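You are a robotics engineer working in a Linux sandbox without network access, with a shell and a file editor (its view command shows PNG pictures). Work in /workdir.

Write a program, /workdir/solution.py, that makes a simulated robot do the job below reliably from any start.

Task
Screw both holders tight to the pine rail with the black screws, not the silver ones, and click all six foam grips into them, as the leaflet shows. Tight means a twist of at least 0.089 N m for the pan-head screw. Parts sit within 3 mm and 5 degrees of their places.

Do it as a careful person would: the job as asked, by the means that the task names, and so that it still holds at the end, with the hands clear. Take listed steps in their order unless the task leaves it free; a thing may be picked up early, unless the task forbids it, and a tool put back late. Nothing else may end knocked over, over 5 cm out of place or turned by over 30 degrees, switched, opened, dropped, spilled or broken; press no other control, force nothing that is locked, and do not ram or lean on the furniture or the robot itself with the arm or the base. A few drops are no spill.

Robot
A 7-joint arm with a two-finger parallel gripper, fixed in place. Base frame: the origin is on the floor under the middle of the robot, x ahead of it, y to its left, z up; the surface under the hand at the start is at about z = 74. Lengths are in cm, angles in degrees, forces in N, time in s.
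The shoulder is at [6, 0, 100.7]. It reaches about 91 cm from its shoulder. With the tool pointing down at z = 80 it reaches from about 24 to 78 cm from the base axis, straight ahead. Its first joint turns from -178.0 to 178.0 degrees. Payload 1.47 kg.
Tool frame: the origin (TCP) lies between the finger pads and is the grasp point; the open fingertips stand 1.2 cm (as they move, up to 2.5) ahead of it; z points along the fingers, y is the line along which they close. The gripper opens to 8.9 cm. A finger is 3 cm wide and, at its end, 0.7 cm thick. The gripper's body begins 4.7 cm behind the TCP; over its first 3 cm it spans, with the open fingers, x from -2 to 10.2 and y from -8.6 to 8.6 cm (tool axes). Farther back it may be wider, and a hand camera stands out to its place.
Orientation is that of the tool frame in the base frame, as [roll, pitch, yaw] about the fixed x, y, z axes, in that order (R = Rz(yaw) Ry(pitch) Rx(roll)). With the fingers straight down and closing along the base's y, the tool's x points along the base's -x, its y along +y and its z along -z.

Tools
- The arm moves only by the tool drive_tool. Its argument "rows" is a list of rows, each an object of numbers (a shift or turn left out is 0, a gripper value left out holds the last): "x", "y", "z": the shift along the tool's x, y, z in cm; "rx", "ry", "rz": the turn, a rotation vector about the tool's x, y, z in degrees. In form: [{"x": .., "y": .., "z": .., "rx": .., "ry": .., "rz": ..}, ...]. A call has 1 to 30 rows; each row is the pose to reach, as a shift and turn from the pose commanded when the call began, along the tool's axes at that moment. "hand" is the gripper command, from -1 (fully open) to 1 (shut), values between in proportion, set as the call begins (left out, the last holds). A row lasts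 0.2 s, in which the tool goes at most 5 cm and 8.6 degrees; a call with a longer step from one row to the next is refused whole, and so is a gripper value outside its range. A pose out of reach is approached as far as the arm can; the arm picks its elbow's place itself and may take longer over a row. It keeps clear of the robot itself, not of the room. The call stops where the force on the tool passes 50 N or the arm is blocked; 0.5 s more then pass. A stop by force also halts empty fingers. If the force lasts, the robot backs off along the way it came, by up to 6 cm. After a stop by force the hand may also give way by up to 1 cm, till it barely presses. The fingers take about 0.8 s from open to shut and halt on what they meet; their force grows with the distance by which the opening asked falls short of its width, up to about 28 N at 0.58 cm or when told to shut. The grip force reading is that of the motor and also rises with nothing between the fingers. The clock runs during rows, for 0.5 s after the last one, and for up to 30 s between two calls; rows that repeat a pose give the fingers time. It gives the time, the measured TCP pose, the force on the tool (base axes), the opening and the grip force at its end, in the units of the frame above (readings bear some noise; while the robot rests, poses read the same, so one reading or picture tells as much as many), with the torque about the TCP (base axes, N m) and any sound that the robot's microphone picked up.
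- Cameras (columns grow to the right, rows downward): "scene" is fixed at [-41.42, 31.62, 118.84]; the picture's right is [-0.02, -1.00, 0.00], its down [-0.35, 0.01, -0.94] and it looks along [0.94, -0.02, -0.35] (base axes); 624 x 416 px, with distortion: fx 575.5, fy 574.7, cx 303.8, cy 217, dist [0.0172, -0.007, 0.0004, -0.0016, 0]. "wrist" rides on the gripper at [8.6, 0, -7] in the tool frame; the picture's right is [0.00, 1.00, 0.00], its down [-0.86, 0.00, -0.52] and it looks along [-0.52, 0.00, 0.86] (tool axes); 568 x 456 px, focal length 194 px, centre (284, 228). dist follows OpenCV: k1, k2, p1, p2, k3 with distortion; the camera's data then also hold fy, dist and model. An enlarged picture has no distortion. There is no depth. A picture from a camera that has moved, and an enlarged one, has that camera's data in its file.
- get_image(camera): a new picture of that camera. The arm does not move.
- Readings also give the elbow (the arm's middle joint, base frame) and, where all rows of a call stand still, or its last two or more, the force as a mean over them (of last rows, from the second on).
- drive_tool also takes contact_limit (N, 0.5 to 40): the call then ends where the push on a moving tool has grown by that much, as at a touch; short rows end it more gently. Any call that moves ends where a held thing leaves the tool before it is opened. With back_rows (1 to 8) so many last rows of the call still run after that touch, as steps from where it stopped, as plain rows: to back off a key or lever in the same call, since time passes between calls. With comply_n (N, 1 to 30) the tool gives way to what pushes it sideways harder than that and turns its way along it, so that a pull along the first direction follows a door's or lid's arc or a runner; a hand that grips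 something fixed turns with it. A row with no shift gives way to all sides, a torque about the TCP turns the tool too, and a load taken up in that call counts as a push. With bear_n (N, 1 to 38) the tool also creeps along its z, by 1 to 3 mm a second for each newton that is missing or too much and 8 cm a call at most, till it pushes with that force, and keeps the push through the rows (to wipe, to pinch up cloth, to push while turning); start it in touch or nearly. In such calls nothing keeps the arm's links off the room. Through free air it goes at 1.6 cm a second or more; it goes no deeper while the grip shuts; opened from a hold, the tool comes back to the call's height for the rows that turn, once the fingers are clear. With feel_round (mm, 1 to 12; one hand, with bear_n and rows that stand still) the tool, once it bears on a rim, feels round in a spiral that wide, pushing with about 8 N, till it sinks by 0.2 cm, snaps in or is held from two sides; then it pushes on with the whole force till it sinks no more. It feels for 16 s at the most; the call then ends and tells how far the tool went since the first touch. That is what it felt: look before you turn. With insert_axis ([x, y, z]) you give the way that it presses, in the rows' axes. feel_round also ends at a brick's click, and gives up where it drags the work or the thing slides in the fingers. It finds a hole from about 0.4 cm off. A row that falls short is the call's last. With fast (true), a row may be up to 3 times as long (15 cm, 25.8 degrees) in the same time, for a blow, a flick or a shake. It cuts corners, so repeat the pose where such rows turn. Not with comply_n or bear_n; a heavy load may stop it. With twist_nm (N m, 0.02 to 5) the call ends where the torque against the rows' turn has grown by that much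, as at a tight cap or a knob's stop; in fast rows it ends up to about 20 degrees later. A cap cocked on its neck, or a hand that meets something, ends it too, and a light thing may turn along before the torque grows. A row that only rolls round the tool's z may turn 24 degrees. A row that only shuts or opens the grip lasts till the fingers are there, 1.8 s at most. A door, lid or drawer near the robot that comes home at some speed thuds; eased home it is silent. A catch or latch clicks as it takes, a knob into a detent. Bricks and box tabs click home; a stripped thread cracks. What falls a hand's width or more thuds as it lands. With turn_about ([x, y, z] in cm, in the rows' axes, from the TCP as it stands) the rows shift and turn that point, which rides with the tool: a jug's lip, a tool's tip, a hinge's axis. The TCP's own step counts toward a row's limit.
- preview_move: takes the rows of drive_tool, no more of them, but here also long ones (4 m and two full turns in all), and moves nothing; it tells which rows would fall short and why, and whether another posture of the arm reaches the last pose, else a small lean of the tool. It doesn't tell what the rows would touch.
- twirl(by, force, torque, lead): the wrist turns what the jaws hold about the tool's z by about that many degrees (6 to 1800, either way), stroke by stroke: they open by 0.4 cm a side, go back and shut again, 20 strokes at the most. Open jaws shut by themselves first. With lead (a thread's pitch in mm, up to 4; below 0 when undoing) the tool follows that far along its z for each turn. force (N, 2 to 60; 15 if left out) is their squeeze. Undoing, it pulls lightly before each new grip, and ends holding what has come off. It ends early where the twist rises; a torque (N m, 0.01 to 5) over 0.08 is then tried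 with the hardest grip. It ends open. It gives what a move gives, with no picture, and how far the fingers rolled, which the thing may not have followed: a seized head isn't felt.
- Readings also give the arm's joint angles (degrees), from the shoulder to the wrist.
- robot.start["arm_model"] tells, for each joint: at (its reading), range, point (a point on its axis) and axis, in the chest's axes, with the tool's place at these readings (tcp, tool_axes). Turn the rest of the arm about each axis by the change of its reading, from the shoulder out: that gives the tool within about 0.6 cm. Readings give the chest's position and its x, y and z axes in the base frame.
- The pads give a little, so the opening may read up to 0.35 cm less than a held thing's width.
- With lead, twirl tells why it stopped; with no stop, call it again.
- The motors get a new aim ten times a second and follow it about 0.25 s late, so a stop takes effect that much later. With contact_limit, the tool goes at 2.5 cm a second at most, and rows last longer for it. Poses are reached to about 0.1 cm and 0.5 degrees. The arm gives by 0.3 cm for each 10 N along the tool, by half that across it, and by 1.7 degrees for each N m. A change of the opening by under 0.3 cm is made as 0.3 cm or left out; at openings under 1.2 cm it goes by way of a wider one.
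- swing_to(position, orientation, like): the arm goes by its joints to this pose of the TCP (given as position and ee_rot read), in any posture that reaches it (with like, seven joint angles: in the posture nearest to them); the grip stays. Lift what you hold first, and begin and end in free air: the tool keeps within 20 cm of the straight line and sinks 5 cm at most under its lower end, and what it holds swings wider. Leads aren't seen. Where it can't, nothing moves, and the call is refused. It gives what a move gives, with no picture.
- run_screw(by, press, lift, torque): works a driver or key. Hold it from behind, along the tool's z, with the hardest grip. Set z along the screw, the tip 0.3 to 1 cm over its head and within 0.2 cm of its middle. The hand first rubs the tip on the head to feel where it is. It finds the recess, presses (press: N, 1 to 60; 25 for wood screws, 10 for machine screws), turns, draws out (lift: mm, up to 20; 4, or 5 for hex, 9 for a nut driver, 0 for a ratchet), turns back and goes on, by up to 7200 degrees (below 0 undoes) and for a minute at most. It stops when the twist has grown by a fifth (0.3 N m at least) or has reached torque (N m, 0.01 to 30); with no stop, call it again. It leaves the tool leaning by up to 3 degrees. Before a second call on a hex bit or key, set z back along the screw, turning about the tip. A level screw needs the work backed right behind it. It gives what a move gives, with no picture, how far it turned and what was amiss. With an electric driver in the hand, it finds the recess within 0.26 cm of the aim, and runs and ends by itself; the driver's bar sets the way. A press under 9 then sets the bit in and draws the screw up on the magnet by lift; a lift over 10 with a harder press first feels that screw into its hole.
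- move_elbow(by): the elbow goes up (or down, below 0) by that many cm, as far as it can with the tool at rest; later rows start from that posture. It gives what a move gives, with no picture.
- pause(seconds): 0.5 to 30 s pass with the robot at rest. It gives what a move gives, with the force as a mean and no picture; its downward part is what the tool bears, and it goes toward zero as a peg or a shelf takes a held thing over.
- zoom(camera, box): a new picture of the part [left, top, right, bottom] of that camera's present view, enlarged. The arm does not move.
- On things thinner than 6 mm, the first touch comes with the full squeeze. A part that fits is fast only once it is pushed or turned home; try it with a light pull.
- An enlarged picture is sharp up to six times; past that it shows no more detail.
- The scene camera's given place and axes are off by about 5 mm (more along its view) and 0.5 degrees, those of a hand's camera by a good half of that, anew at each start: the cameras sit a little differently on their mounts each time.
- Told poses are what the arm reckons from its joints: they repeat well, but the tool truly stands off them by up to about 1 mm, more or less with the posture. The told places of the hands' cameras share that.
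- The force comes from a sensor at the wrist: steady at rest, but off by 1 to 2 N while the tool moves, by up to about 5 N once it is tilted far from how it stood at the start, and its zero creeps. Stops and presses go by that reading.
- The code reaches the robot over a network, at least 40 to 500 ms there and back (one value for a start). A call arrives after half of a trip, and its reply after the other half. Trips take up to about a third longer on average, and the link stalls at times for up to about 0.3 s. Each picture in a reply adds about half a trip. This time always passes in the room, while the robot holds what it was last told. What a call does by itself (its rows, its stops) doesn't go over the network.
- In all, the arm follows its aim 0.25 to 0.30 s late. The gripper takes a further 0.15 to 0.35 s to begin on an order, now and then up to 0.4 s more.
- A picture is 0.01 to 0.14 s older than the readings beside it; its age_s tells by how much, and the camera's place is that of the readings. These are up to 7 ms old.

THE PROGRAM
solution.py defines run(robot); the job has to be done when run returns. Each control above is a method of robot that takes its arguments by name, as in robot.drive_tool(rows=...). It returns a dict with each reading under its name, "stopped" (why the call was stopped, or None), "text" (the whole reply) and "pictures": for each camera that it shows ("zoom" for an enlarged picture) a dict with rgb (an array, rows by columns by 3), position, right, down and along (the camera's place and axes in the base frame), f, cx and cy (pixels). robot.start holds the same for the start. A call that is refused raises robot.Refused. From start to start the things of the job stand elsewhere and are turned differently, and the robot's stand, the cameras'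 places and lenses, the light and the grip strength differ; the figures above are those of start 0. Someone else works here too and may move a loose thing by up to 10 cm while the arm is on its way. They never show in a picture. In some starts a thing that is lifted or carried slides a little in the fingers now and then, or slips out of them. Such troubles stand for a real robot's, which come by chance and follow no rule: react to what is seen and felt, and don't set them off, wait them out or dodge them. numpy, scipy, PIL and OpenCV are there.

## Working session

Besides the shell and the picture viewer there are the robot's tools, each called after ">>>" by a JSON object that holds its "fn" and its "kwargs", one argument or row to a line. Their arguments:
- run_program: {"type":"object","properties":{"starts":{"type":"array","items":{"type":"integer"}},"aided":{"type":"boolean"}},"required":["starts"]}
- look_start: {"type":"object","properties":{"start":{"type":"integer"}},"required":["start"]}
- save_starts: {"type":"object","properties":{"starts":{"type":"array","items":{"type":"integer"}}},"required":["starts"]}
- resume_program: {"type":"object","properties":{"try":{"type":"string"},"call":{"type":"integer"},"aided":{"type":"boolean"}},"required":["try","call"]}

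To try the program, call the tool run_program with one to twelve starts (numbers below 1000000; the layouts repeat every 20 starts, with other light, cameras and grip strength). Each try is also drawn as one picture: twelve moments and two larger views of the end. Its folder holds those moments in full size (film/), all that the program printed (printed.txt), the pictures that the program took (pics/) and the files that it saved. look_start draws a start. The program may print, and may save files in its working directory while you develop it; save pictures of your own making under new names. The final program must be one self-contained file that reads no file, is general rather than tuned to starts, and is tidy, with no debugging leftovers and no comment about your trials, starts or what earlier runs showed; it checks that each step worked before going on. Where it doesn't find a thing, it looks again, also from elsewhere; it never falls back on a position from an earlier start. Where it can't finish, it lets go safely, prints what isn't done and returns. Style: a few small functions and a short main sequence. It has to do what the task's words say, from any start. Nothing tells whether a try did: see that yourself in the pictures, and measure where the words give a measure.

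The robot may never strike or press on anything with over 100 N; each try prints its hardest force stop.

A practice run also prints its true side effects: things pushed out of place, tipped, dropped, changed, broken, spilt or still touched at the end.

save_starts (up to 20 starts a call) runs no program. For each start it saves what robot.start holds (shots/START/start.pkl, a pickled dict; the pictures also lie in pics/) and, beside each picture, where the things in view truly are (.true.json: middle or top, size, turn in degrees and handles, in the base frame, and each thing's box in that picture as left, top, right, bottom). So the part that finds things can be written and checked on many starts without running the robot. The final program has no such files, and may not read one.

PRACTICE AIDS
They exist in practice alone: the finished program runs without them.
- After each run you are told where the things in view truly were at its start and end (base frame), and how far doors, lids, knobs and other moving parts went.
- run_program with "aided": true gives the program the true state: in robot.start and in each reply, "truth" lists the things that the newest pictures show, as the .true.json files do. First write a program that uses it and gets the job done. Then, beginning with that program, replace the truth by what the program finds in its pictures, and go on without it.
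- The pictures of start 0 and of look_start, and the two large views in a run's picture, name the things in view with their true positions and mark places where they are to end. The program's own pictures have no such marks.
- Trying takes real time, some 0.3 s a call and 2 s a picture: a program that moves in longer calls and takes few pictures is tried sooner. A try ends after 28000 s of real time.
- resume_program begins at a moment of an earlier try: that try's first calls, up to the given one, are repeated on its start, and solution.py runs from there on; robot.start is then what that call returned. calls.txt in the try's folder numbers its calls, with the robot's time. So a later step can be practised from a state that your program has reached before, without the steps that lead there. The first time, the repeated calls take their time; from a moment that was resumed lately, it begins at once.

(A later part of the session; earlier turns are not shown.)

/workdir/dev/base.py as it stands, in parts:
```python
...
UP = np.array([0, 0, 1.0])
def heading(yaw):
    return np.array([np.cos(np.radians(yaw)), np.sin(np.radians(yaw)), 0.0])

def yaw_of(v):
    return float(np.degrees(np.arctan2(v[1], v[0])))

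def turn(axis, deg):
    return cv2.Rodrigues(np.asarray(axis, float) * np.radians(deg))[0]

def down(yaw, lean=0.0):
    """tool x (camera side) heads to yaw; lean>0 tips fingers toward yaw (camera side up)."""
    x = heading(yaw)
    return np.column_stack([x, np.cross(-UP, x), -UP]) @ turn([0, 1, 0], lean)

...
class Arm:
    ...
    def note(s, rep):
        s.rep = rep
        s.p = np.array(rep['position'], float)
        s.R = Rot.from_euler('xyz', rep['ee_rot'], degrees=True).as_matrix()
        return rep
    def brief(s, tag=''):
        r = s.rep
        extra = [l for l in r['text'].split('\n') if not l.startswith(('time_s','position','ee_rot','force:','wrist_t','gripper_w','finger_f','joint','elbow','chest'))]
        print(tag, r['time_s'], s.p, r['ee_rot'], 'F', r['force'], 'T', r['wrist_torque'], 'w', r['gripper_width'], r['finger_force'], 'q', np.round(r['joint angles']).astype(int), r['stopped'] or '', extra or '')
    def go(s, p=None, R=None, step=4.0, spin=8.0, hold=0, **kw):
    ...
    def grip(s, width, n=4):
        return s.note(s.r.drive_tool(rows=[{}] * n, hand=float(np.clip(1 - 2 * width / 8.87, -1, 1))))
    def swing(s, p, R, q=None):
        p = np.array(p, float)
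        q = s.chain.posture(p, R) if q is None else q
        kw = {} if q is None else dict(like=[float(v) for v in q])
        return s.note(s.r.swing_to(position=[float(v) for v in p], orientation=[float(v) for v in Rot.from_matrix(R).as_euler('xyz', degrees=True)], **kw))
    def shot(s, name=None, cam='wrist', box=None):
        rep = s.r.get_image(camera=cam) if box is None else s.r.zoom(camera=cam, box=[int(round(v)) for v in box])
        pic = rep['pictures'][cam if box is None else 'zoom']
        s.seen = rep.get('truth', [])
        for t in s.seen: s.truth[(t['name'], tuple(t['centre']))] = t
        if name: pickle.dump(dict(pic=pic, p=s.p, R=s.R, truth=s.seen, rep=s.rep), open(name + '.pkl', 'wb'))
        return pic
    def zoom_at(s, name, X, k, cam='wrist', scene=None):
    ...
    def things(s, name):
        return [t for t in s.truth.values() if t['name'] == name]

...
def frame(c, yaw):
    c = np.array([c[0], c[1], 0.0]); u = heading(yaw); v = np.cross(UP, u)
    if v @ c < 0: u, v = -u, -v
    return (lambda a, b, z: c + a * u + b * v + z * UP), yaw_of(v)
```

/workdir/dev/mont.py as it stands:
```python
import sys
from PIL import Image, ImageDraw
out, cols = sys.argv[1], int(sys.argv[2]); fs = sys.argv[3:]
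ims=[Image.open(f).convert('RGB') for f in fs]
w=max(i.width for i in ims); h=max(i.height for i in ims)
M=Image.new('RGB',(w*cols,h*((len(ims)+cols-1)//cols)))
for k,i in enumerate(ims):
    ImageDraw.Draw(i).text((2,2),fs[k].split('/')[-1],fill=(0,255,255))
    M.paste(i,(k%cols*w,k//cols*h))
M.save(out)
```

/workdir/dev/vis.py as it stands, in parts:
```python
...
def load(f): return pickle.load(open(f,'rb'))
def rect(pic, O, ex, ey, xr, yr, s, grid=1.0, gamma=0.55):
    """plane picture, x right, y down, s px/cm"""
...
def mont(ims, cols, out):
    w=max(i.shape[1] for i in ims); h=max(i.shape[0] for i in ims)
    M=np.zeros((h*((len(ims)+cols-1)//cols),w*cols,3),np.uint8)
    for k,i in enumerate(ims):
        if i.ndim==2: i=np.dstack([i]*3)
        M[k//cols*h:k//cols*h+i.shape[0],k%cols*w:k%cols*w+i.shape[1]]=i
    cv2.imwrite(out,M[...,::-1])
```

>>> {"fn": "run_program", "kwargs": {
  "starts": [1],
  "aided": true
}}

```text
start 1: the program ran to its end; ended at 20 s after 22 calls; force stops 0; side effects: hr tools power is still touched; picture: runs/007_start1/film.png
truly, at the start (base frame, cm): three-slot holder middle [26.2, 31.8, 77.0], turned -53.0 degrees; three-slot holder middle [39.4, 31.9, 77.0], turned 129.0 degrees; foam grip middle [11.0, 62.4, 75.3], turned 130.0 degrees; foam grip middle [31.0, 66.1, 75.3], turned 146.0 degrees; foam grip middle [51.7, 49.0, 75.3], turned 110.0 degrees; foam grip middle [37.4, 60.7, 75.3], turned -138.0 degrees; foam grip middle [25.5, 71.4, 75.3], turned -171.0 degrees; foam grip middle [23.8, 61.9, 75.3], turned 165.0 degrees; pan-head screw middle [54.4, 7.6, 74.4], turned -102.0 degrees; boxed screw middle [14.3, 46.5, 74.7], turned 85.0 degrees; boxed screw middle [11.4, 49.1, 74.7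], turned -102.0 degrees; boxed screw middle [16.2, 48.4, 74.7], turned -147.0 degrees; screw carton middle [13.6, 48.6, 74.8], turned -41.0 degrees; boxed screw middle [13.1, 50.8, 74.7], turned -88.0 degrees
truly, at the end (base frame, cm): three-slot holder middle [26.2, 31.8, 77.0], turned -53.0 degrees; three-slot holder middle [39.4, 31.9, 77.0], turned 129.0 degrees; foam grip middle [11.0, 62.4, 75.3], turned 130.0 degrees; foam grip middle [31.0, 66.1, 75.3], turned 146.0 degrees; foam grip middle [51.7, 49.0, 75.3], turned 110.0 degrees; foam grip middle [37.4, 60.7, 75.3], turned -138.0 degrees; foam grip middle [25.5, 71.4, 75.3], turned -171.0 degrees; foam grip middle [23.8, 61.9, 75.3], turned 165.0 degrees; pan-head screw middle [54.4, 7.6, 74.4], turned -102.0 degrees; electric cross screwdriver middle [82.8, 22.6, 97.3], turned -12.0 degrees; way bar (green end pushed in: it drives in; red: o middle [82.6, 22.1, 92.3], slid to 0.5 (shut -0.5, open 0.5); electric cross screwdriver shaft middle [82.7, 22.6, 86.9], turned to -1604.6 degrees (shut 0.0, open 360.0); tool block middle [82.6, 22.6, 77.5], turned -12.0 degrees; screw block middle [65.6, 0.8, 75.1], turned -45.0 degrees; leaflet middle [68.9, 52.8, 87.3], turned -44.0 degrees; rack top rail middle [52.5, 35.1, 75.9], turned -45.0 degrees
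truly, parts that move: way bar (green end pushed in: it drives in; red: o slides from -5 (shut) to 5 (open) mm: 5 at the start, 5 to 5 on the way, 5 at the end; electric cross screwdriver shaft turns from 0 (shut) to 360 (open) degrees: 0 at the start, -1604.6 to 0 on the way, -1604.6 at the end
0.18, 0.09, -0.25] w 4.19 27.7 q [  29   46  -14   75  -45   23 -108]  ['mean force: [1.59, 2.0, -0.67]']
    [('electric cross screwdriv', [82.7, 22.6, 89.9], None, 0, -12.0), ('electric cross screwdriv', [82.7, 22.6, 79.5], -0.0, None, None), ('tool block', [82.7, 22.6, 77.5], None, 0, -12.0)]
press 9.8 [82.11 22.63 92.91] [179.9, 50.1, 167.9] F [1.4, 1.9, 1.4] T [-0.2, 0.11, -0.26] w 4.19 27.8 q [  29   46  -14   75  -45   23 -108]  ['mean force: [1.39, 1.9, 0.89]']
    [('electric cross screwdriv', [82.7, 22.6, 89.9], None, 0, -12.0), ('electric cross screwdriv', [82.7, 22.6, 79.5], -0.0, None, None), ('tool block', [82.7, 22.6, 77.5], None, 0, -12.0)]
press 11.5 [82.11 22.64 92.91] [179.9, 50.3, 167.9] F [1.7, 1.8, 2.4] T [-0.21, 0.05, -0.23] w 4.19 27.3 q [  29   46  -14   75  -46   23 -108]  ['mean force: [1.59, 1.85, 2.69]']
    [('electric cross screwdriv', [82.7, 22.6, 89.9], None, 0, -12.0), ('electric cross screwdriv', [82.8, 22.6, 79.5], -79.6, None, None), ('tool block', [82.7, 22.6, 77.5], None, 0, -12.0)]
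press 13.1 [82.12 22.66 92.9 ] [179.9, 50.3, 167.9] F [2.0, 1.9, 3.8] T [-0.21, -0.14, -0.24] w 4.19 27.6 q [  29   46  -14   75  -46   23 -108]  ['mean force: [1.08, 1.79, 4.4]']
    [('electric cross screwdriv', [82.7, 22.6, 89.9], None, 0, -12.0), ('electric cross screwdriv', [82.8, 22.6, 79.5], -351.5, None, None), ('tool block', [82.7, 22.6, 77.5], None, 0, -12.0)]
press 14.7 [82.12 22.66 92.9 ] [179.8, 50.3, 167.8] F [1.5, 1.8, 5.2] T [-0.23, -0.06, -0.26] w 4.19 27.9 q [  29   46  -14   75  -46   23 -108]  ['mean force: [0.94, 1.81, 5.34]']
    [('electric cross screwdriv', [82.7, 22.6, 89.9], None, 0, -12.0), ('electric cross screwdriv', [82.8, 22.6, 79.5], -789.1, None, None), ('tool block', [82.7, 22.6, 77.5], None, 0, -12.0)]
press 16.4 [82.14 22.63 92.9 ] [179.7, 50.4, 167.7] F [-0.1, 1.8, 7.1] T [-0.07, 0.38, -0.2] w 4.19 28.1 q [  29   46  -14   75  -46   22 -108]  ['mean force: [0.54, 1.58, 6.59]']
    [('electric cross screwdriv', [82.7, 22.6, 89.9], None, 0, -12.0), ('electric cross screwdriv', [82.8, 22.6, 79.5], -1356.3, None, None), ('tool block', [82.7, 22.6, 77.5], None, 0, -12.0)]
up 19.2 [ 82.18  22.62 100.35] [-180.0, 49.7, 168.1] F [1.2, 1.9, -3.5] T [-0.15, 0.11, -0.26] w 4.19 27.3 q [  26   41   -8   71  -41   31 -118]  
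    [('electric cross screwdriv', [82.8, 22.5, 97.3], None, 1, -12.0), ('electric cross screwdriv', [82.7, 22.6, 86.9], -1604.6, None, None), ('tool block', [82.6, 22.6, 77.5], None, 0, -12.0)]
```

```bash
cd /workdir; head -6 runs/007_start1/printed.txt; python3 dev/mont.py tmp/a.png 3 $(ls runs/007_start1/pics/*wrist.png | sed -n '2p;4p;$p') runs/007_start1/pics/*zoom.png
```

```text
pre 1.9 [75.47 23.95 98.65] [-179.9, 50.0, 167.9] F [1.4, 1.4, -0.6] T [-0.13, 0.08, -0.19] w 8.87 0.0 q [  36   31  -16   90  -49   26 -105]  
    [('electric cross screwdriv', [82.7, 22.5, 89.9], None, 0, -12.0), ('electric cross screwdriv', [82.7, 22.6, 79.5], 0.0, None, None), ('tool block', [82.7, 22.6, 77.5], None, 0, -12.0)]
at 5.0 [82.12 22.61 92.89] [179.9, 50.1, 167.9] F [1.6, 2.0, -0.7] T [-0.18, 0.09, -0.25] w 8.87 0.1 q [  29   46  -14   75  -45   23 -108]  
    [('electric cross screwdriv', [82.7, 22.5, 89.9], None, 0, -12.0), ('electric cross screwdriv', [82.7, 22.6, 79.5], 0.0, None, None), ('tool block', [82.7, 22.6, 77.5], None, 0, -12.0)]
shut 7.8 [82.12 22.62 92.91] [179.9, 50.1, 167.9] F [1.6, 2.0, -0.6] T [-0.18, 0.09, -0.25] w 4.19 27.7 q [  29   46  -14   75  -45   23 -108]  ['mean force: [1.59, 2.0, -0.67]']
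    [('electric cross screwdriv', [82.7, 22.6, 89.9], None, 0, -12.0), ('electric cross screwdriv', [82.7, 22.6, 79.5], -0.0, None, None), ('tool block', [82.7, 22.6, 77.5], None, 0, -12.0)]
```

View /workdir/tmp/a.png

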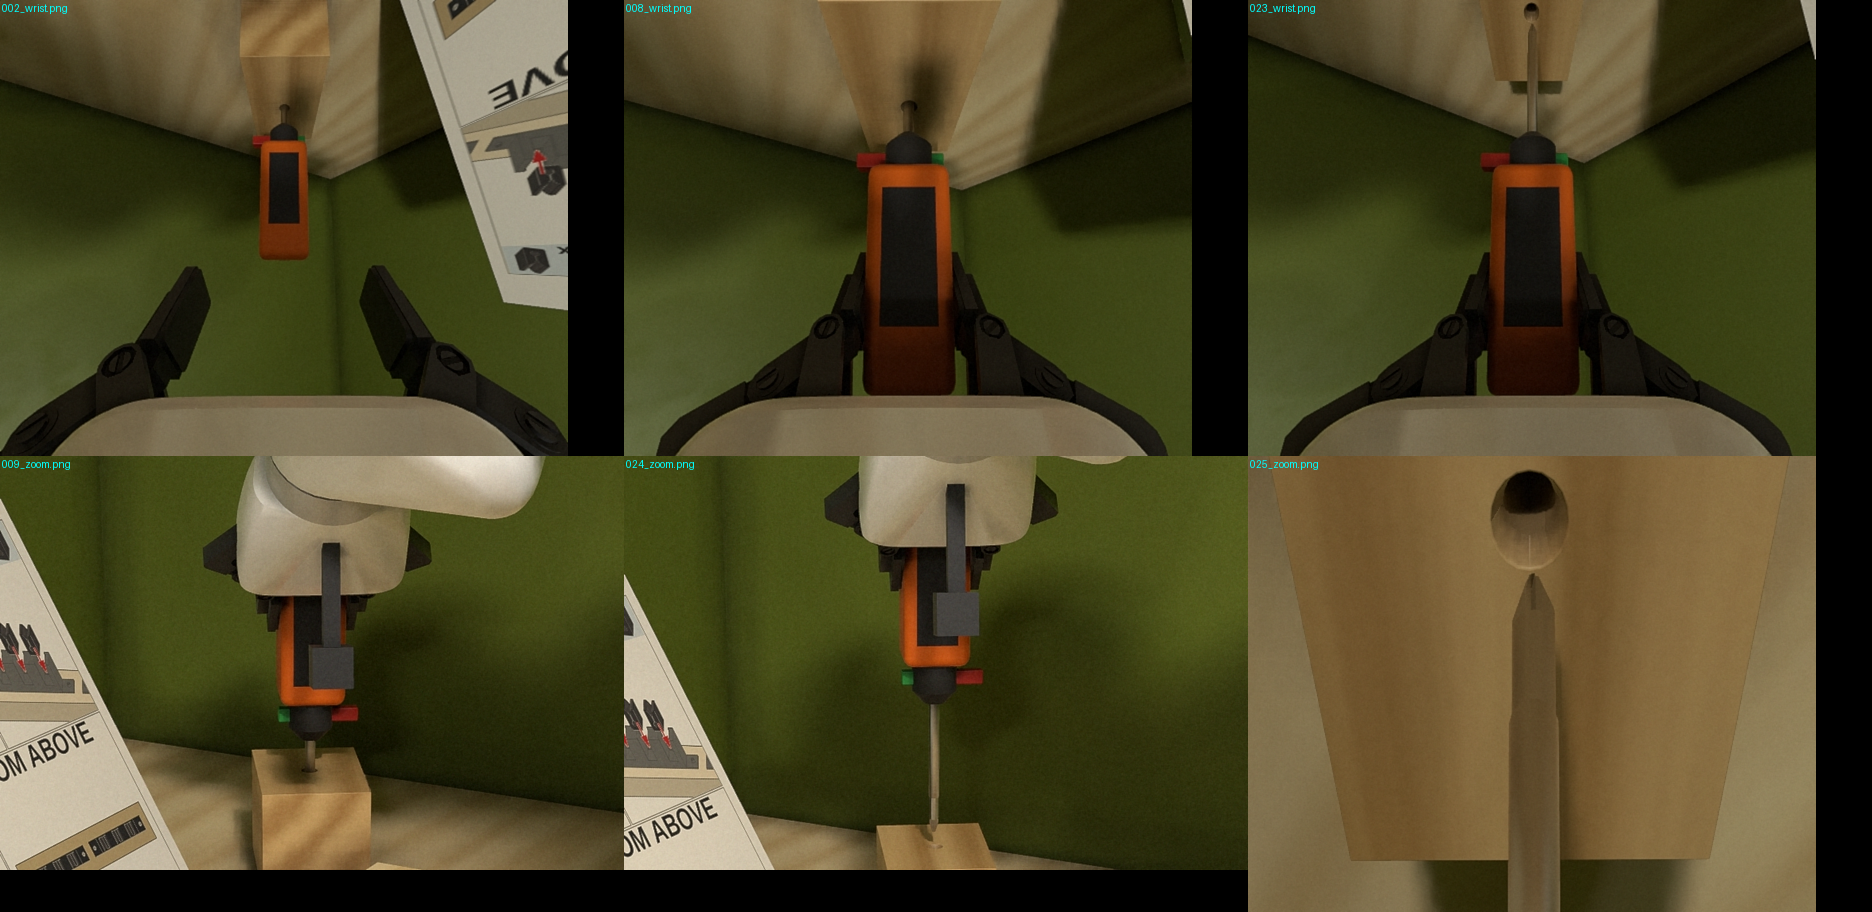

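```bash
cd /workdir; cat dev/base.py > solution.py; cat >> solution.py <<'E'
def run(robot):
    a = Arm(robot); sc = robot.start['pictures']['scene']
    W, out = frame([52.5, 35.1], -45)
    X = W(0, 0, 77.5)
    k = 0
    for dy, lean, h in [(-135, 0, 10), (-45, 0, 10), (45, 0, 10), (135, 0, 10), (0, 0, 25), (0, 30, 10), (0, -20, 10), (90, 30, 10), (-90, 30, 10), (0, 0, 5)]:
        R = down(out + dy, lean)
        if k == 0: a.swing(X - h * R[:, 2] + 8 * UP, R)
        a.swing(X - h * R[:, 2], R); a.brief(); a.zoom_at(f'cal{k}', X, 5); k += 1
    a.go(X + 10 * UP + 10 * heading(-45), down(out + 90))
    a.zoom_at('f_open', a.p + 1 * a.R[:, 2], 2.2)
    for w in (6, 4, 2.8, 1.5, 0.9):
        a.grip(w); a.brief(); a.zoom_at(f'f_{w}', a.p + 1.5 * a.R[:, 2], 3 if w > 5 else 4 if w > 3 else 5)
    for u in (-5, 18, -18):
        a.go(W(u, -3.1, 81), down(out + 90)); a.go(W(u, -3.1, 81), down(out + 90)); a.brief('above')
        a.go(W(u, -3.1, 79.5), step=0.08, contact_limit=2); a.brief('touch')
        a.go(W(u, -3.1, 84))
    for w in (2.8, 4, 6):
        a.grip(w); a.go(W(0, -3.1, 84), down(out)); a.go(W(0, -3.1, 81), down(out))
        a.go(W(0, -3.1, 79), step=0.08, contact_limit=2); a.brief('touch')
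        a.go(W(0, -3.1, 84))
E
```

```text
(no output)
```

>>> {"fn": "run_program", "kwargs": {
  "starts": [1],
  "aided": true
}}

```text
start 1: the program ran to its end; ended at 105 s after 60 calls; force stops 0; side effects: none; picture: runs/008_start1/film.png
truly, at the start (base frame, cm): three-slot holder middle [26.2, 31.8, 77.0], turned -53.0 degrees; three-slot holder middle [39.4, 31.9, 77.0], turned 129.0 degrees; foam grip middle [11.0, 62.4, 75.3], turned 130.0 degrees; foam grip middle [31.0, 66.1, 75.3], turned 146.0 degrees; foam grip middle [51.7, 49.0, 75.3], turned 110.0 degrees; foam grip middle [37.4, 60.7, 75.3], turned -138.0 degrees; foam grip middle [25.5, 71.4, 75.3], turned -171.0 degrees; foam grip middle [23.8, 61.9, 75.3], turned 165.0 degrees; pan-head screw middle [54.4, 7.6, 74.4], turned -102.0 degrees; boxed screw middle [14.3, 46.5, 74.7], turned 85.0 degrees; boxed screw middle [11.4, 49.1, 74.7], turned -102.0 degrees; boxed screw middle [16.2, 48.4, 74.7], turned -147.0 degrees; screw carton middle [13.6, 48.6, 74.8], turned -41.0 degrees; boxed screw middle [13.1, 50.8, 74.7], turned -88.0 degrees
truly, at the end (base frame, cm): three-slot holder middle [26.2, 31.8, 77.0], turned -53.0 degrees; three-slot holder middle [39.4, 31.9, 77.0], turned 129.0 degrees; foam grip middle [11.0, 62.4, 75.3], turned 130.0 degrees; foam grip middle [31.0, 66.1, 75.3], turned 146.0 degrees; foam grip middle [51.7, 49.0, 75.3], turned 110.0 degrees; foam grip middle [37.4, 60.7, 75.3], turned -138.0 degrees; foam grip middle [25.5, 71.4, 75.3], turned -171.0 degrees; foam grip middle [23.8, 61.9, 75.3], turned 165.0 degrees; pan-head screw middle [54.4, 7.6, 74.4], turned -102.0 degrees; pan-head screw middle [53.5, 17.7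, 74.3], turned -113.0 degrees; pan-head screw middle [56.3, 1.8, 74.3], turned -150.0 degrees; pan-head screw middle [58.7, 15.5, 74.3], turned -96.0 degrees; rack top rail middle [52.5, 35.1, 75.9], turned -45.0 degrees; leaflet middle [68.9, 52.8, 87.3], turned -44.0 degrees; tool block middle [82.7, 22.6, 77.5], turned -12.0 degrees; screw block middle [65.6, 0.8, 75.1], turned -45.0 degrees
truly, parts that move: way bar (green end pushed in: it drives in; red: o slides from -5 (shut) to 5 (open) mm: 5 at the start, 5 to 5 on the way, 5 at the end; electric cross screwdriver shaft turns from 0 (shut) to 360 (open) degrees: 0 at the start, 0 to 0 on the way, 0 at the end
far along as the tool got"]
above 63.5 [63.03 20.21 80.97] [-179.7, 0.0, 135.3] F [0.2, 0.4, 0.2] T [-0.04, 0.04, 0.0] w 0.79 0.1 q [   8   37   14   93  -11   52 -109]  
touch 66.8 [63.05 20.26 80.32] [-179.7, 0.0, 135.3] F [0.0, 0.0, 0.5] T [0.02, 0.0, 0.0] w 0.79 0.0 q [   8   38   14   93  -11   51 -109] stopped in row 13: the force on the tool changed by as much as was asked; the commanded pose now lies on the row's line, as far along as the tool got ["stopped in row 13: the force on the tool changed by as much as was asked; the commanded pose now lies on the row's line, as far along as the tool got"]
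above 73.0 [37.56 45.65 81.05] [179.9, -0.1, 134.9] F [0.3, 0.1, 0.2] T [-0.03, 0.03, -0.01] w 0.79 0.1 q [ 35  29  23 107 -15  46 -70]  
touch 76.3 [37.6  45.6  80.32] [179.9, -0.1, 134.9] F [0.1, 0.3, 0.4] T [-0.04, 0.01, 0.0] w 0.79 0.0 q [ 35  30  22 107 -16  45 -69] stopped in row 13: the force on the tool changed by as much as was asked; the commanded pose now lies on the row's line, as far along as the tool got ["stopped in row 13: the force on the tool changed by as much as was asked; the commanded pose now lies on the row's line, as far along as the tool got"]
touch 86.1 [50.23 32.87 80.31] [179.7, 0.1, 45.0] F [0.2, 0.1, -0.1] T [-0.01, 0.03, 0.0] w 2.81 0.1 q [ 32  28   5 109  -4  44  -6] stopped in row 11: the force on the tool changed by as much as was asked; the commanded pose now lies on the row's line, as far along as the tool got ["stopped in row 11: the force on the tool changed by as much as was asked; the commanded pose now lies on the row's line, as far along as the tool got"]
touch 94.4 [50.26 32.92 80.24] [-179.8, 0.0, 45.0] F [0.2, 0.0, 0.1] T [0.01, 0.03, 0.01] w 4.0 0.0 q [ 31  28   6 108  -4  44  -6] stopped in row 13: the force on the tool changed by as much as was asked; the commanded pose now lies on the row's line, as far along as the tool got ["stopped in row 13: the force on the tool changed by as much as was asked; the commanded pose now lies on the row's line, as far along as the tool got"]
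touch 103.5 [50.36 32.92 79.92] [179.8, 0.0, 45.0] F [0.5, 0.1, 0.1] T [-0.01, 0.06, 0.0] w 5.99 0.0 q [ 31  28   6 108  -4  44  -6] stopped in row 17: the force on the tool changed by as much as was asked; the commanded pose now lies on the row's line, as far along as the tool got ["stopped in row 17: the force on the tool changed by as much as was asked; the commanded pose now lies on the row's line, as far along as the tool got"]
```

```bash
cd /workdir; sed -i "s/r\['stopped'\] or '', extra or '')/[e[:400] if not e.startswith('stopped') else e[:70] for e in extra] or '')/" dev/base.py; sed -n 11,17p runs/008_start1/printed.txt | cut -c1-150; cat > tmp/g.py <<'E'
import sys; sys.path.insert(0,'dev')
from vis import *
D='runs/008_start1/'
P=lambda n:load(D+n+'.pkl')['pic']
e=heading(-45); f=heading(-135)
ims=[rect(P(f'cal{k}'),[52.5,35.1,77.5],e,f,(-3.55,3.55),(-.9,.9),80,grid=0,gamma=1) for k in range(10)]
A=np.vstack(ims[:3]);B=np.vstack(ims[4:7])
mont([A,B]+[P(n)['rgb'] for n in ['f_open','f_4','f_1.5','f_0.9']],3,'tmp/a.png')
E
python3 tmp/g.py
```

```text
 44.1 [59.65 28.1  87.49] [-179.8, -0.1, 135.0] F [0.0, 0.2, -0.2] T [-0.03, 0.01, 0.0] w 5.99 0.0 q [  15   32   16   89   -9   60 -102]  ['mean forc
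 46.5 [59.65 28.1  87.49] [-179.8, -0.1, 135.0] F [0.1, 0.3, -0.2] T [-0.04, 0.02, 0.0] w 4.0 0.1 q [  15   32   16   89   -9   60 -102]  ['mean force
 48.8 [59.65 28.1  87.49] [-179.8, -0.1, 135.0] F [0.0, 0.2, -0.2] T [-0.02, 0.01, 0.0] w 2.81 0.0 q [  15   32   16   89   -9   60 -102]  ['mean forc
 51.2 [59.65 28.1  87.49] [-179.8, -0.1, 135.0] F [0.0, 0.2, -0.2] T [-0.02, 0.0, 0.0] w 1.48 0.0 q [  15   32   16   89   -9   60 -102]  ['mean force
 53.5 [59.65 28.1  87.49] [-179.8, -0.1, 135.0] F [0.1, 0.2, -0.3] T [-0.01, 0.02, -0.01] w 0.79 0.0 q [  15   32   16   89   -9   60 -102]  ['mean fo
above 56.5 [46.76 36.49 81.01] [-179.8, -0.1, 135.0] F [0.0, -0.1, 0.0] T [0.01, -0.01, 0.0] w 0.79 0.1 q [ 25  28  19 109 -12  46 -85]  
touch 59.5 [46.79 36.47 80.32] [179.6, 0.1, 135.0] F [0.2, 0.2, 0.2] T [-0.03, 0.03, 0.0] w 0.79 0.1 q [ 25  28  18 110 -12  44 -85] stopped in row 11
```

View /workdir/tmp/a.png

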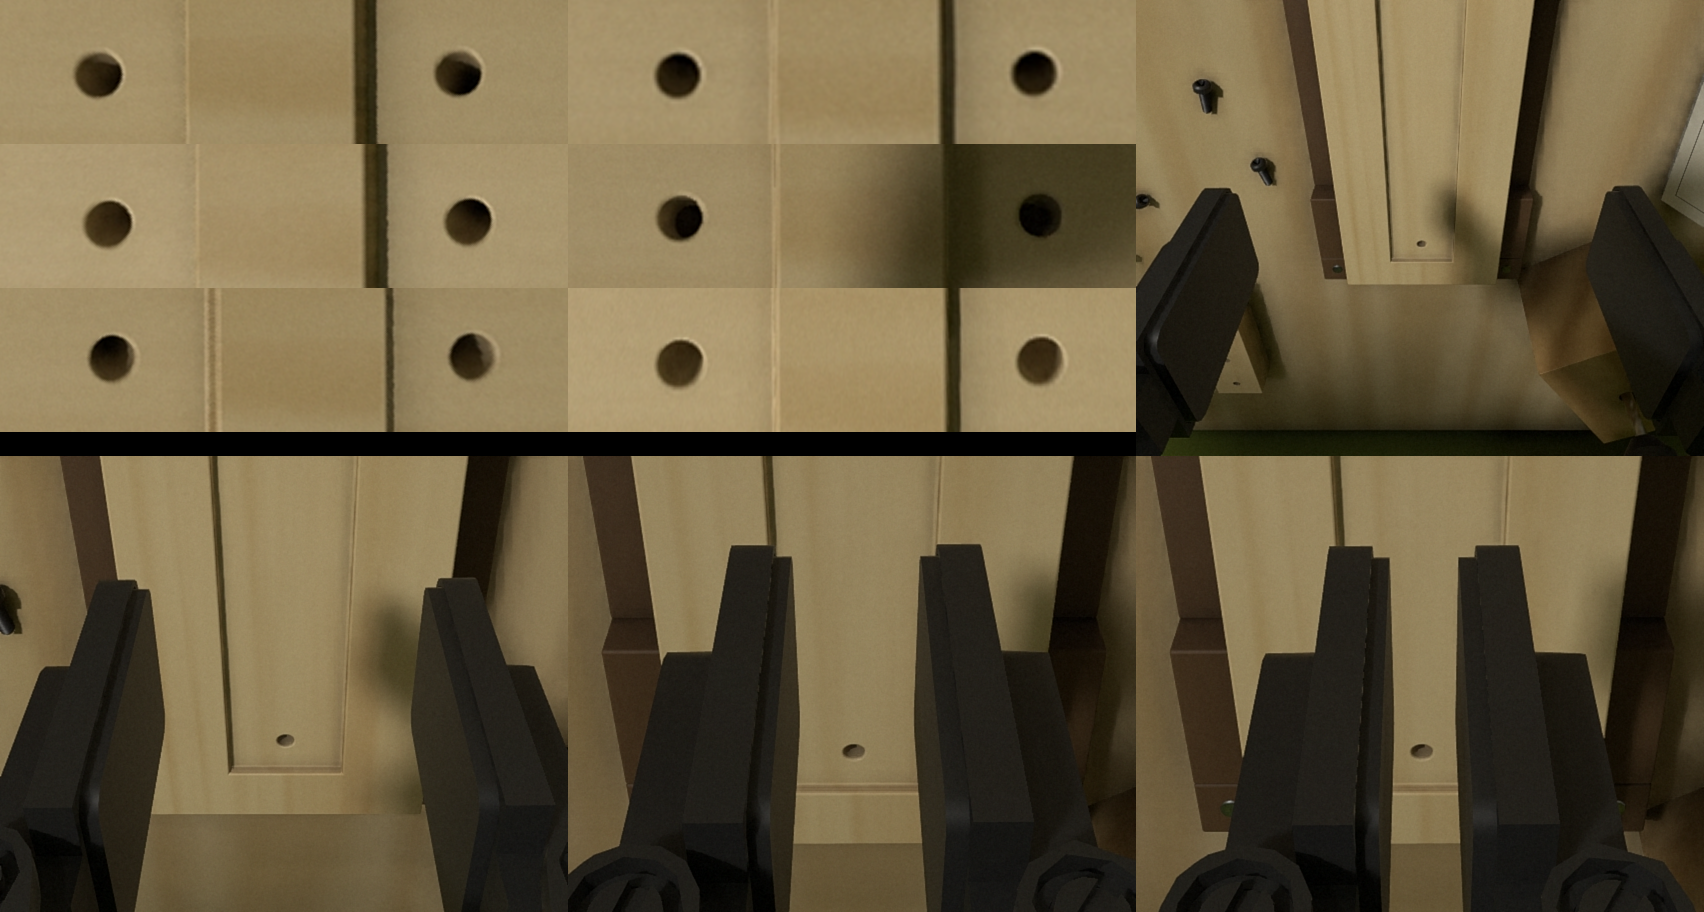

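```bash
cd /workdir; cat > dev/vision.py <<'E'
from scipy.optimize import least_squares

class View:
    """A picture with its camera; `mount` corrects the told place (3 shifts, 3 turns, camera axes)."""
    def __init__(self, pic, mount=np.zeros(6)):
        self.pic, self.rgb = pic, pic['rgb']
        told = np.array([pic['right'], pic['down'], pic['along']])
        self.eye = pic['position'] + mount[:3] @ told
        self.axes = turn(mount[3:], 1).T @ told
        self.f, self.middle = pic['f'], np.array([pic['cx'], pic['cy']]) - 0.5
    def pixels(self, points):
        c = (points - self.eye) @ self.axes.T
        return c[..., :2] / np.maximum(c[..., 2:], 0.1) * self.f + self.middle
    def plan(self, centre, half, scale, yaw=0.0, image=None):
        xs, ys = (np.arange(-round(h * scale), round(h * scale) + 1) / scale for h in half)
        grid = centre + xs[None, :, None] * heading(yaw) + ys[:, None, None] * heading(yaw + 90)
        uv = self.pixels(grid).astype(np.float32)
        return cv2.remap(self.rgb if image is None else image, uv, None, cv2.INTER_LINEAR)

def find_hole(view, near, radius=0.275, reach=0.8):
    scale = 100
    grey = np.log(view.plan(near, [reach + radius + .1] * 2, scale).astype(np.float32).mean(2) + 15)
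    grey = cv2.GaussianBlur(grey, (0, 0), 1.5)
    gy, gx = np.gradient(grey)
    score = 0
    for a in np.radians(np.arange(0, 360, 10)):
        c, s = np.cos(a), np.sin(a)
        edge = np.tanh((gx * c + gy * s) / 0.08)
        score = score + cv2.warpAffine(edge, np.float32([[1, 0, -c * radius * scale], [0, 1, -s * radius * scale]]), edge.shape[::-1]) / 36
    _, best, _, at = cv2.minMaxLoc(score)
    return near + np.r_[(np.array(at) - len(grey) // 2) / scale, 0], best
E
cat > tmp/cal.py <<'E'
import sys; sys.path.insert(0,'dev')
from vis import *
exec(open('dev/vision.py').read())
D='runs/008_start1/'
pics=[load(D+f'cal{k}.pkl')['pic'] for k in range(10)]
print([(p['f'],p['cx'],p['cy'],p['rgb'].shape) for p in pics[:2]])
X=np.array([52.5,35.1,77.5]); obs=[]
for p in pics:
    v=View(p); o=[]
    for s in (-1,1):
        h,q=find_hole(v,X+2.2*s*heading(-45)); o.append(v.pixels(h)); print(h,round(q,2),end=' ')
    print(); obs.append(np.array(o))
def res(x,K):
    H=x[6:9]+np.outer([-x[10],x[10]],heading(x[9]))
    return np.concatenate([((View(pics[k],x[:6]).pixels(H)-obs[k])/pics[k]['f']*np.linalg.norm(pics[k]['position']-X)*10).ravel() for k in K]+[x[:6]*.1])
np.set_printoptions(precision=3)
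for K in [range(10),[0,1,2,3],[0,1,2,3,4],[0,1,2,3,4,5,6],[4,5,6,7,8,9]]:
    r=least_squares(res,np.r_[np.zeros(6),X,-45,2.2],args=(K,)); print(r.x); print(np.round(r.fun[:-6],2))
E
python3 tmp/cal.py
```

```text
[(970.3, 286.5, 295.6, (456, 568, 3)), (959.7, 284.0, 297.4, (456, 568, 3))]
[50.82 36.73 77.5 ] 0.94 [54.02 33.55 77.5 ] 0.93 
[50.85 36.59 77.5 ] 0.94 [54.07 33.41 77.5 ] 0.96 
[51.   36.64 77.5 ] 0.94 [54.2  33.47 77.5 ] 0.89 
[50.95 36.79 77.5 ] 0.91 [54.16 33.63 77.5 ] 0.87 
[50.93 36.6  77.5 ] 0.97 [54.11 33.46 77.5 ] 0.97 
[50.95 36.6  77.5 ] 0.97 [54.17 33.43 77.5 ] 0.93 
[50.93 36.59 77.5 ] 0.93 [54.15 33.42 77.5 ] 0.9 
[51.03 36.74 77.5 ] 0.97 [54.23 33.57 77.5 ] 0.97 
[50.83 36.64 77.5 ] 0.98 [54.04 33.46 77.5 ] 0.94 
[50.89 36.56 77.5 ] 0.91 [54.13 33.36 77.5 ] 0.89 
[ -0.098   0.058   0.422   0.371  -0.016   0.299  52.514  35.104  77.513 -44.983   2.197]
[ 0.06  0.08  0.    0.08 -0.06 -0.08 -0.11 -0.1   0.08 -0.12  0.14 -0.   -0.02 -0.01 -0.16  0.08  0.06 -0.05 -0.   -0.01  0.08 -0.05 -0.03  0.05  0.08  0.09  0.05  0.09
 -0.24 -0.12 -0.2  -0.1   0.04  0.09  0.01  0.22  0.07 -0.05  0.13 -0.07]
[ -0.135   0.528   0.427   0.126   0.128   0.112  52.509  35.1    78.725 -44.763   2.072]
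[ 0.09  0.03  0.06  0.1   0.01 -0.08 -0.05 -0.01  0.03 -0.03  0.06 -0.   -0.04 -0.01 -0.17  0.  ]
[ -0.133   0.116   0.164   0.264   0.101   0.121  52.509  35.101  77.677 -44.768   2.208]
[ 0.1   0.03  0.08  0.08  0.   -0.06 -0.09 -0.01  0.06 -0.04  0.08  0.01 -0.06 -0.03 -0.17  0.02 -0.01 -0.02  0.01  0.01]
[ -0.139   0.038   0.311   0.282   0.127   0.065  52.51   35.103  77.509 -44.685   2.209]
[ 0.09  0.03  0.04  0.07 -0.04 -0.08 -0.11 -0.07  0.04 -0.1   0.1  -0.04 -0.04 -0.06 -0.15  0.01 -0.02 -0.01  0.02  0.    0.06  0.01 -0.07  0.07  0.07  0.07  0.02  0.09]
[ -0.106   0.071   0.47    0.429   0.017   0.243  52.52   35.108  77.514 -44.916   2.194]
[ 0.07 -0.04 -0.01 -0.01  0.06 -0.1  -0.01 -0.01  0.06  0.06  0.08  0.06 -0.19 -0.1  -0.14 -0.04 -0.04  0.11 -0.09  0.2   0.03 -0.06  0.18 -0.08]
```

```bash
cd /workdir; cat dev/base.py > solution.py; cat >> solution.py <<'E'
def run(robot):
    a = Arm(robot)
    W, out = frame([52.5, 35.1], -45)
    np.set_printoptions(precision=2)
    def err(tag, p, R): print(tag, a.rep['time_s'], (a.p - p) * 10, Rot.from_matrix(a.R @ R.T).as_rotvec(degrees=True), a.rep['joint angles'])
    p, R = W(10, 0, 90), down(out + 60)
    a.swing(p, R); err('swing', p, R)
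    for k in range(4): a.go(p, R); err('fix', p, R)
    for k in range(2): a.note(robot.drive_tool(rows=[{}])); err('zero', p, R)
    for s in (1, -1):
        for k in range(7): a.note(robot.drive_tool(rows=[dict(x=0.03 * s)])); err('x%d' % s, p, R)
    for s in (1, -1, 1, -1): a.note(robot.drive_tool(rows=[dict(z=1.0 * s), dict(z=2.0 * s)])); err('z%d' % s, p, R)
    for s in (1, -1, 1, -1): a.note(robot.drive_tool(rows=[dict(y=1.0 * s), dict(y=2.0 * s)])); err('y%d' % s, p, R)
E
```

```text
(no output)
```

>>> {"fn": "run_program", "kwargs": {
  "starts": [1],
  "aided": true
}}

```text
start 1: the program ran to its end; ended at 32 s after 29 calls; force stops 0; side effects: none; picture: runs/009_start1/film.png
truly, at the start (base frame, cm): three-slot holder middle [26.2, 31.8, 77.0], turned -53.0 degrees; three-slot holder middle [39.4, 31.9, 77.0], turned 129.0 degrees; foam grip middle [11.0, 62.4, 75.3], turned 130.0 degrees; foam grip middle [31.0, 66.1, 75.3], turned 146.0 degrees; foam grip middle [51.7, 49.0, 75.3], turned 110.0 degrees; foam grip middle [37.4, 60.7, 75.3], turned -138.0 degrees; foam grip middle [25.5, 71.4, 75.3], turned -171.0 degrees; foam grip middle [23.8, 61.9, 75.3], turned 165.0 degrees; pan-head screw middle [54.4, 7.6, 74.4], turned -102.0 degrees; boxed screw middle [14.3, 46.5, 74.7], turned 85.0 degrees; boxed screw middle [11.4, 49.1, 74.7], turned -102.0 degrees; boxed screw middle [16.2, 48.4, 74.7], turned -147.0 degrees; screw carton middle [13.6, 48.6, 74.8], turned -41.0 degrees; boxed screw middle [13.1, 50.8, 74.7], turned -88.0 degrees
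truly, at the end (base frame, cm): three-slot holder middle [26.2, 31.8, 77.0], turned -53.0 degrees; three-slot holder middle [39.4, 31.9, 77.0], turned 129.0 degrees; foam grip middle [11.0, 62.4, 75.3], turned 130.0 degrees; foam grip middle [31.0, 66.1, 75.3], turned 146.0 degrees; foam grip middle [51.7, 49.0, 75.3], turned 110.0 degrees; foam grip middle [37.4, 60.7, 75.3], turned -138.0 degrees; foam grip middle [25.5, 71.4, 75.3], turned -171.0 degrees; foam grip middle [23.8, 61.9, 75.3], turned 165.0 degrees; pan-head screw middle [54.4, 7.6, 74.4], turned -102.0 degrees; pan-head screw middle [53.5, 17.7, 74.3], turned -113.0 degrees; pan-head screw middle [56.3, 1.8, 74.3], turned -150.0 degrees; pan-head screw middle [58.7, 15.5, 74.3], turned -96.0 degrees; rack top rail middle [52.5, 35.1, 75.9], turned -45.0 degrees; electric cross screwdriver middle [82.7, 22.5, 89.9], turned -12.0 degrees; way bar (green end pushed in: it drives in; red: o middle [82.6, 22.1, 84.8], slid to 0.5 (shut -0.5, open 0.5); electric cross screwdriver shaft middle [82.7, 22.6, 79.5], turned to 0.0 degrees (shut 0.0, open 360.0)
truly, parts that move: way bar (green end pushed in: it drives in; red: o slides from -5 (shut) to 5 (open) mm: 5 at the start, 5 to 5 on the way, 5 at the end; electric cross screwdriver shaft turns from 0 (shut) to 360 (open) degrees: 0 at the start, 0 to 0 on the way, 0 at the end
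.7, 29.6, -0.3, 87.9, 0.1, 62.8, -77.6]
fix 5.4 [ 0.19 -0.19 -0.3 ] [ 0.23 -0.46  0.4 ] [27.7, 29.0, -0.1, 89.0, 0.1, 61.6, -77.9]
fix 6.4 [-0.01 -0.09  0.3 ] [-0.   0.  -0.2] [27.8, 29.3, -0.2, 88.2, 0.1, 62.5, -77.3]
fix 7.3 [-0.31  0.01  0.1 ] [-0.12  0.07 -0.1 ] [27.8, 29.4, -0.2, 88.1, 0.1, 62.6, -77.3]
zero 8.3 [-0.31  0.01  0.2 ] [-0.12  0.07 -0.1 ] [27.8, 29.4, -0.2, 88.1, 0.1, 62.6, -77.3]
zero 9.2 [-0.31  0.01  0.2 ] [-0.12  0.07 -0.1 ] [27.8, 29.4, -0.2, 88.1, 0.1, 62.6, -77.3]
x1 10.2 [-0.31  0.01  0.2 ] [-0.12  0.07 -0.1 ] [27.8, 29.4, -0.2, 88.1, 0.1, 62.6, -77.3]
x1 11.1 [-0.11  1.31  0.3 ] [-0.12  0.07 -0.1 ] [27.9, 29.5, -0.2, 87.9, 0.1, 62.7, -77.2]
x1 12.1 [-0.11  1.21  0.4 ] [-0.12  0.07 -0.1 ] [27.9, 29.5, -0.2, 87.9, 0.1, 62.7, -77.2]
x1 13.0 [-0.11  1.21  0.4 ] [-0.12  0.07 -0.1 ] [27.9, 29.5, -0.2, 87.9, 0.1, 62.7, -77.2]
x1 13.9 [-0.61  2.51  0.2 ] [-0.12  0.07 -0.1 ] [28.0, 29.5, -0.1, 87.9, 0.0, 62.7, -77.1]
x1 14.9 [-0.61  2.41  0.2 ] [-0.12  0.07 -0.1 ] [28.0, 29.5, -0.1, 87.9, 0.0, 62.7, -77.1]
x1 15.9 [-0.61  2.41  0.2 ] [-0.12  0.07 -0.1 ] [28.0, 29.5, -0.1, 87.9, 0.0, 62.7, -77.1]
x-1 16.8 [-0.51  2.41  0.2 ] [-0.12  0.07 -0.1 ] [28.0, 29.5, -0.1, 87.9, 0.0, 62.7, -77.1]
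x-1 17.8 [-0.51  2.41  0.2 ] [-0.12  0.07 -0.1 ] [28.0, 29.5, -0.1, 87.9, 0.0, 62.7, -77.1]
x-1 18.7 [0.29 1.11 0.4 ] [-0.12  0.07 -0.1 ] [27.9, 29.5, -0.2, 87.9, 0.1, 62.7, -77.2]
x-1 19.7 [0.19 1.11 0.4 ] [-0.12  0.07 -0.1 ] [27.9, 29.5, -0.2, 87.9, 0.1, 62.7, -77.2]
x-1 20.6 [0.19 1.11 0.4 ] [-0.12  0.07 -0.1 ] [27.9, 29.5, -0.2, 87.9, 0.1, 62.7, -77.2]
x-1 21.5 [0.19 1.11 0.4 ] [-0.12  0.07 -0.1 ] [27.9, 29.5, -0.2, 87.9, 0.1, 62.7, -77.2]
x-1 22.5 [-0.21  0.21  0.5 ] [-0.12  0.07 -0.1 ] [27.8, 29.4, -0.2, 88.1, 0.1, 62.6, -77.3]
z1 23.6 [ -0.21   0.01 -20.7 ] [-0.15  0.17 -0.1 ] [27.7, 30.7, 0.0, 89.7, 0.0, 59.9, -77.2]
z-1 24.8 [-0.11  0.51 -0.1 ] [-0.12  0.07 -0.1 ] [27.6, 29.5, 0.1, 88.0, -0.1, 62.6, -77.1]
z1 25.9 [ -0.11   0.01 -20.3 ] [-0.15  0.17 -0.1 ] [27.5, 30.6, 0.3, 89.7, -0.2, 59.9, -77.1]
z-1 27.0 [-0.01  0.41  0.7 ] [-0.03  0.1  -0.1 ] [27.3, 29.4, 0.4, 88.1, -0.3, 62.6, -77.1]
y1 28.2 [19.19  5.61  0.2 ] [-0.15  0.17 -0.1 ] [26.9, 33.6, 0.5, 81.4, -0.3, 65.1, -77.4]
y-1 29.3 [-0.21  0.81  0.1 ] [-0.03  0.1  -0.1 ] [27.2, 29.4, 0.7, 88.1, -0.4, 62.5, -77.0]
y1 30.4 [19.09  5.81  0.2 ] [-0.15  0.17 -0.1 ] [26.8, 33.6, 0.7, 81.4, -0.5, 65.1, -77.3]
y-1 31.6 [-0.21  0.71 -0.1 ] [-0.12  0.07 -0.1 ] [27.0, 29.4, 0.9, 88.1, -0.6, 62.6, -76.9]
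```

```bash
cd /workdir; head -12 runs/009*/printed.txt
```

```text
swing 2.7 [-1.51  1.41 -0.2 ] [-0.15  0.17 -0.1 ] [28.0, 29.3, -0.2, 88.2, 0.1, 62.6, -77.1]
fix 4.5 [ 1.29 -1.59  0.2 ] [-0.15  0.17 -0.1 ] [27.7, 29.6, -0.3, 87.9, 0.1, 62.8, -77.6]
fix 5.4 [ 0.19 -0.19 -0.3 ] [ 0.23 -0.46  0.4 ] [27.7, 29.0, -0.1, 89.0, 0.1, 61.6, -77.9]
fix 6.4 [-0.01 -0.09  0.3 ] [-0.   0.  -0.2] [27.8, 29.3, -0.2, 88.2, 0.1, 62.5, -77.3]
fix 7.3 [-0.31  0.01  0.1 ] [-0.12  0.07 -0.1 ] [27.8, 29.4, -0.2, 88.1, 0.1, 62.6, -77.3]
zero 8.3 [-0.31  0.01  0.2 ] [-0.12  0.07 -0.1 ] [27.8, 29.4, -0.2, 88.1, 0.1, 62.6, -77.3]
zero 9.2 [-0.31  0.01  0.2 ] [-0.12  0.07 -0.1 ] [27.8, 29.4, -0.2, 88.1, 0.1, 62.6, -77.3]
x1 10.2 [-0.31  0.01  0.2 ] [-0.12  0.07 -0.1 ] [27.8, 29.4, -0.2, 88.1, 0.1, 62.6, -77.3]
x1 11.1 [-0.11  1.31  0.3 ] [-0.12  0.07 -0.1 ] [27.9, 29.5, -0.2, 87.9, 0.1, 62.7, -77.2]
x1 12.1 [-0.11  1.21  0.4 ] [-0.12  0.07 -0.1 ] [27.9, 29.5, -0.2, 87.9, 0.1, 62.7, -77.2]
x1 13.0 [-0.11  1.21  0.4 ] [-0.12  0.07 -0.1 ] [27.9, 29.5, -0.2, 87.9, 0.1, 62.7, -77.2]
x1 13.9 [-0.61  2.51  0.2 ] [-0.12  0.07 -0.1 ] [28.0, 29.5, -0.1, 87.9, 0.0, 62.7, -77.1]
```

```bash
cd /workdir; cat dev/base.py > solution.py; cat >> solution.py <<'E'
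def run(robot):
    a = Arm(robot)
    az = yaw_of(a.p - [6, 0, 0])
    a.go([a.p[0], a.p[1], 112])
    a.swing(np.array([6, 0, 112]) + 45 * heading(az), down(az, 15))
    a.shot('first')
    for d in (-30, 30):
        if a.things('rack top rail'): break
        a.swing(np.array([6, 0, 112]) + 45 * heading(az + d), down(az + d, 15)); a.shot('first%d' % d)
    t = a.things('rack top rail')[0]
    W, out = frame(t['centre'], t['yaw'])
    for k, u in enumerate([-40, -18, 4, 26]):
        a.go(W(u, -9, 106), down(out, 15))
        a.shot(f'view{k}')
        if k > 1:
            a.shot(f'view{k}z', box=[190, 20, 510, 277])
    pickle.dump(a.truth, open('truth.pkl', 'wb'))
    X = W(0, 0, 77.5)
    for k, (dy, lean, h) in enumerate([(0, 15, 24), (-90, 25, 10), (0, -15, 9), (90, 25, 10)]):
        R = down(out + dy, lean)
        a.swing(X - h * R[:, 2], R); a.zoom_at(f'cal{k}', X, 5)
        if k == 0:
            a.zoom_at('calL', W(-21, 0, 77.5), 5); a.zoom_at('calR', W(21, 0, 77.5), 5)
    a.grip(2.8); a.zoom_at('tips', a.p + 1.5 * a.R[:, 2], 4)
E
```

```text
(no output)
```

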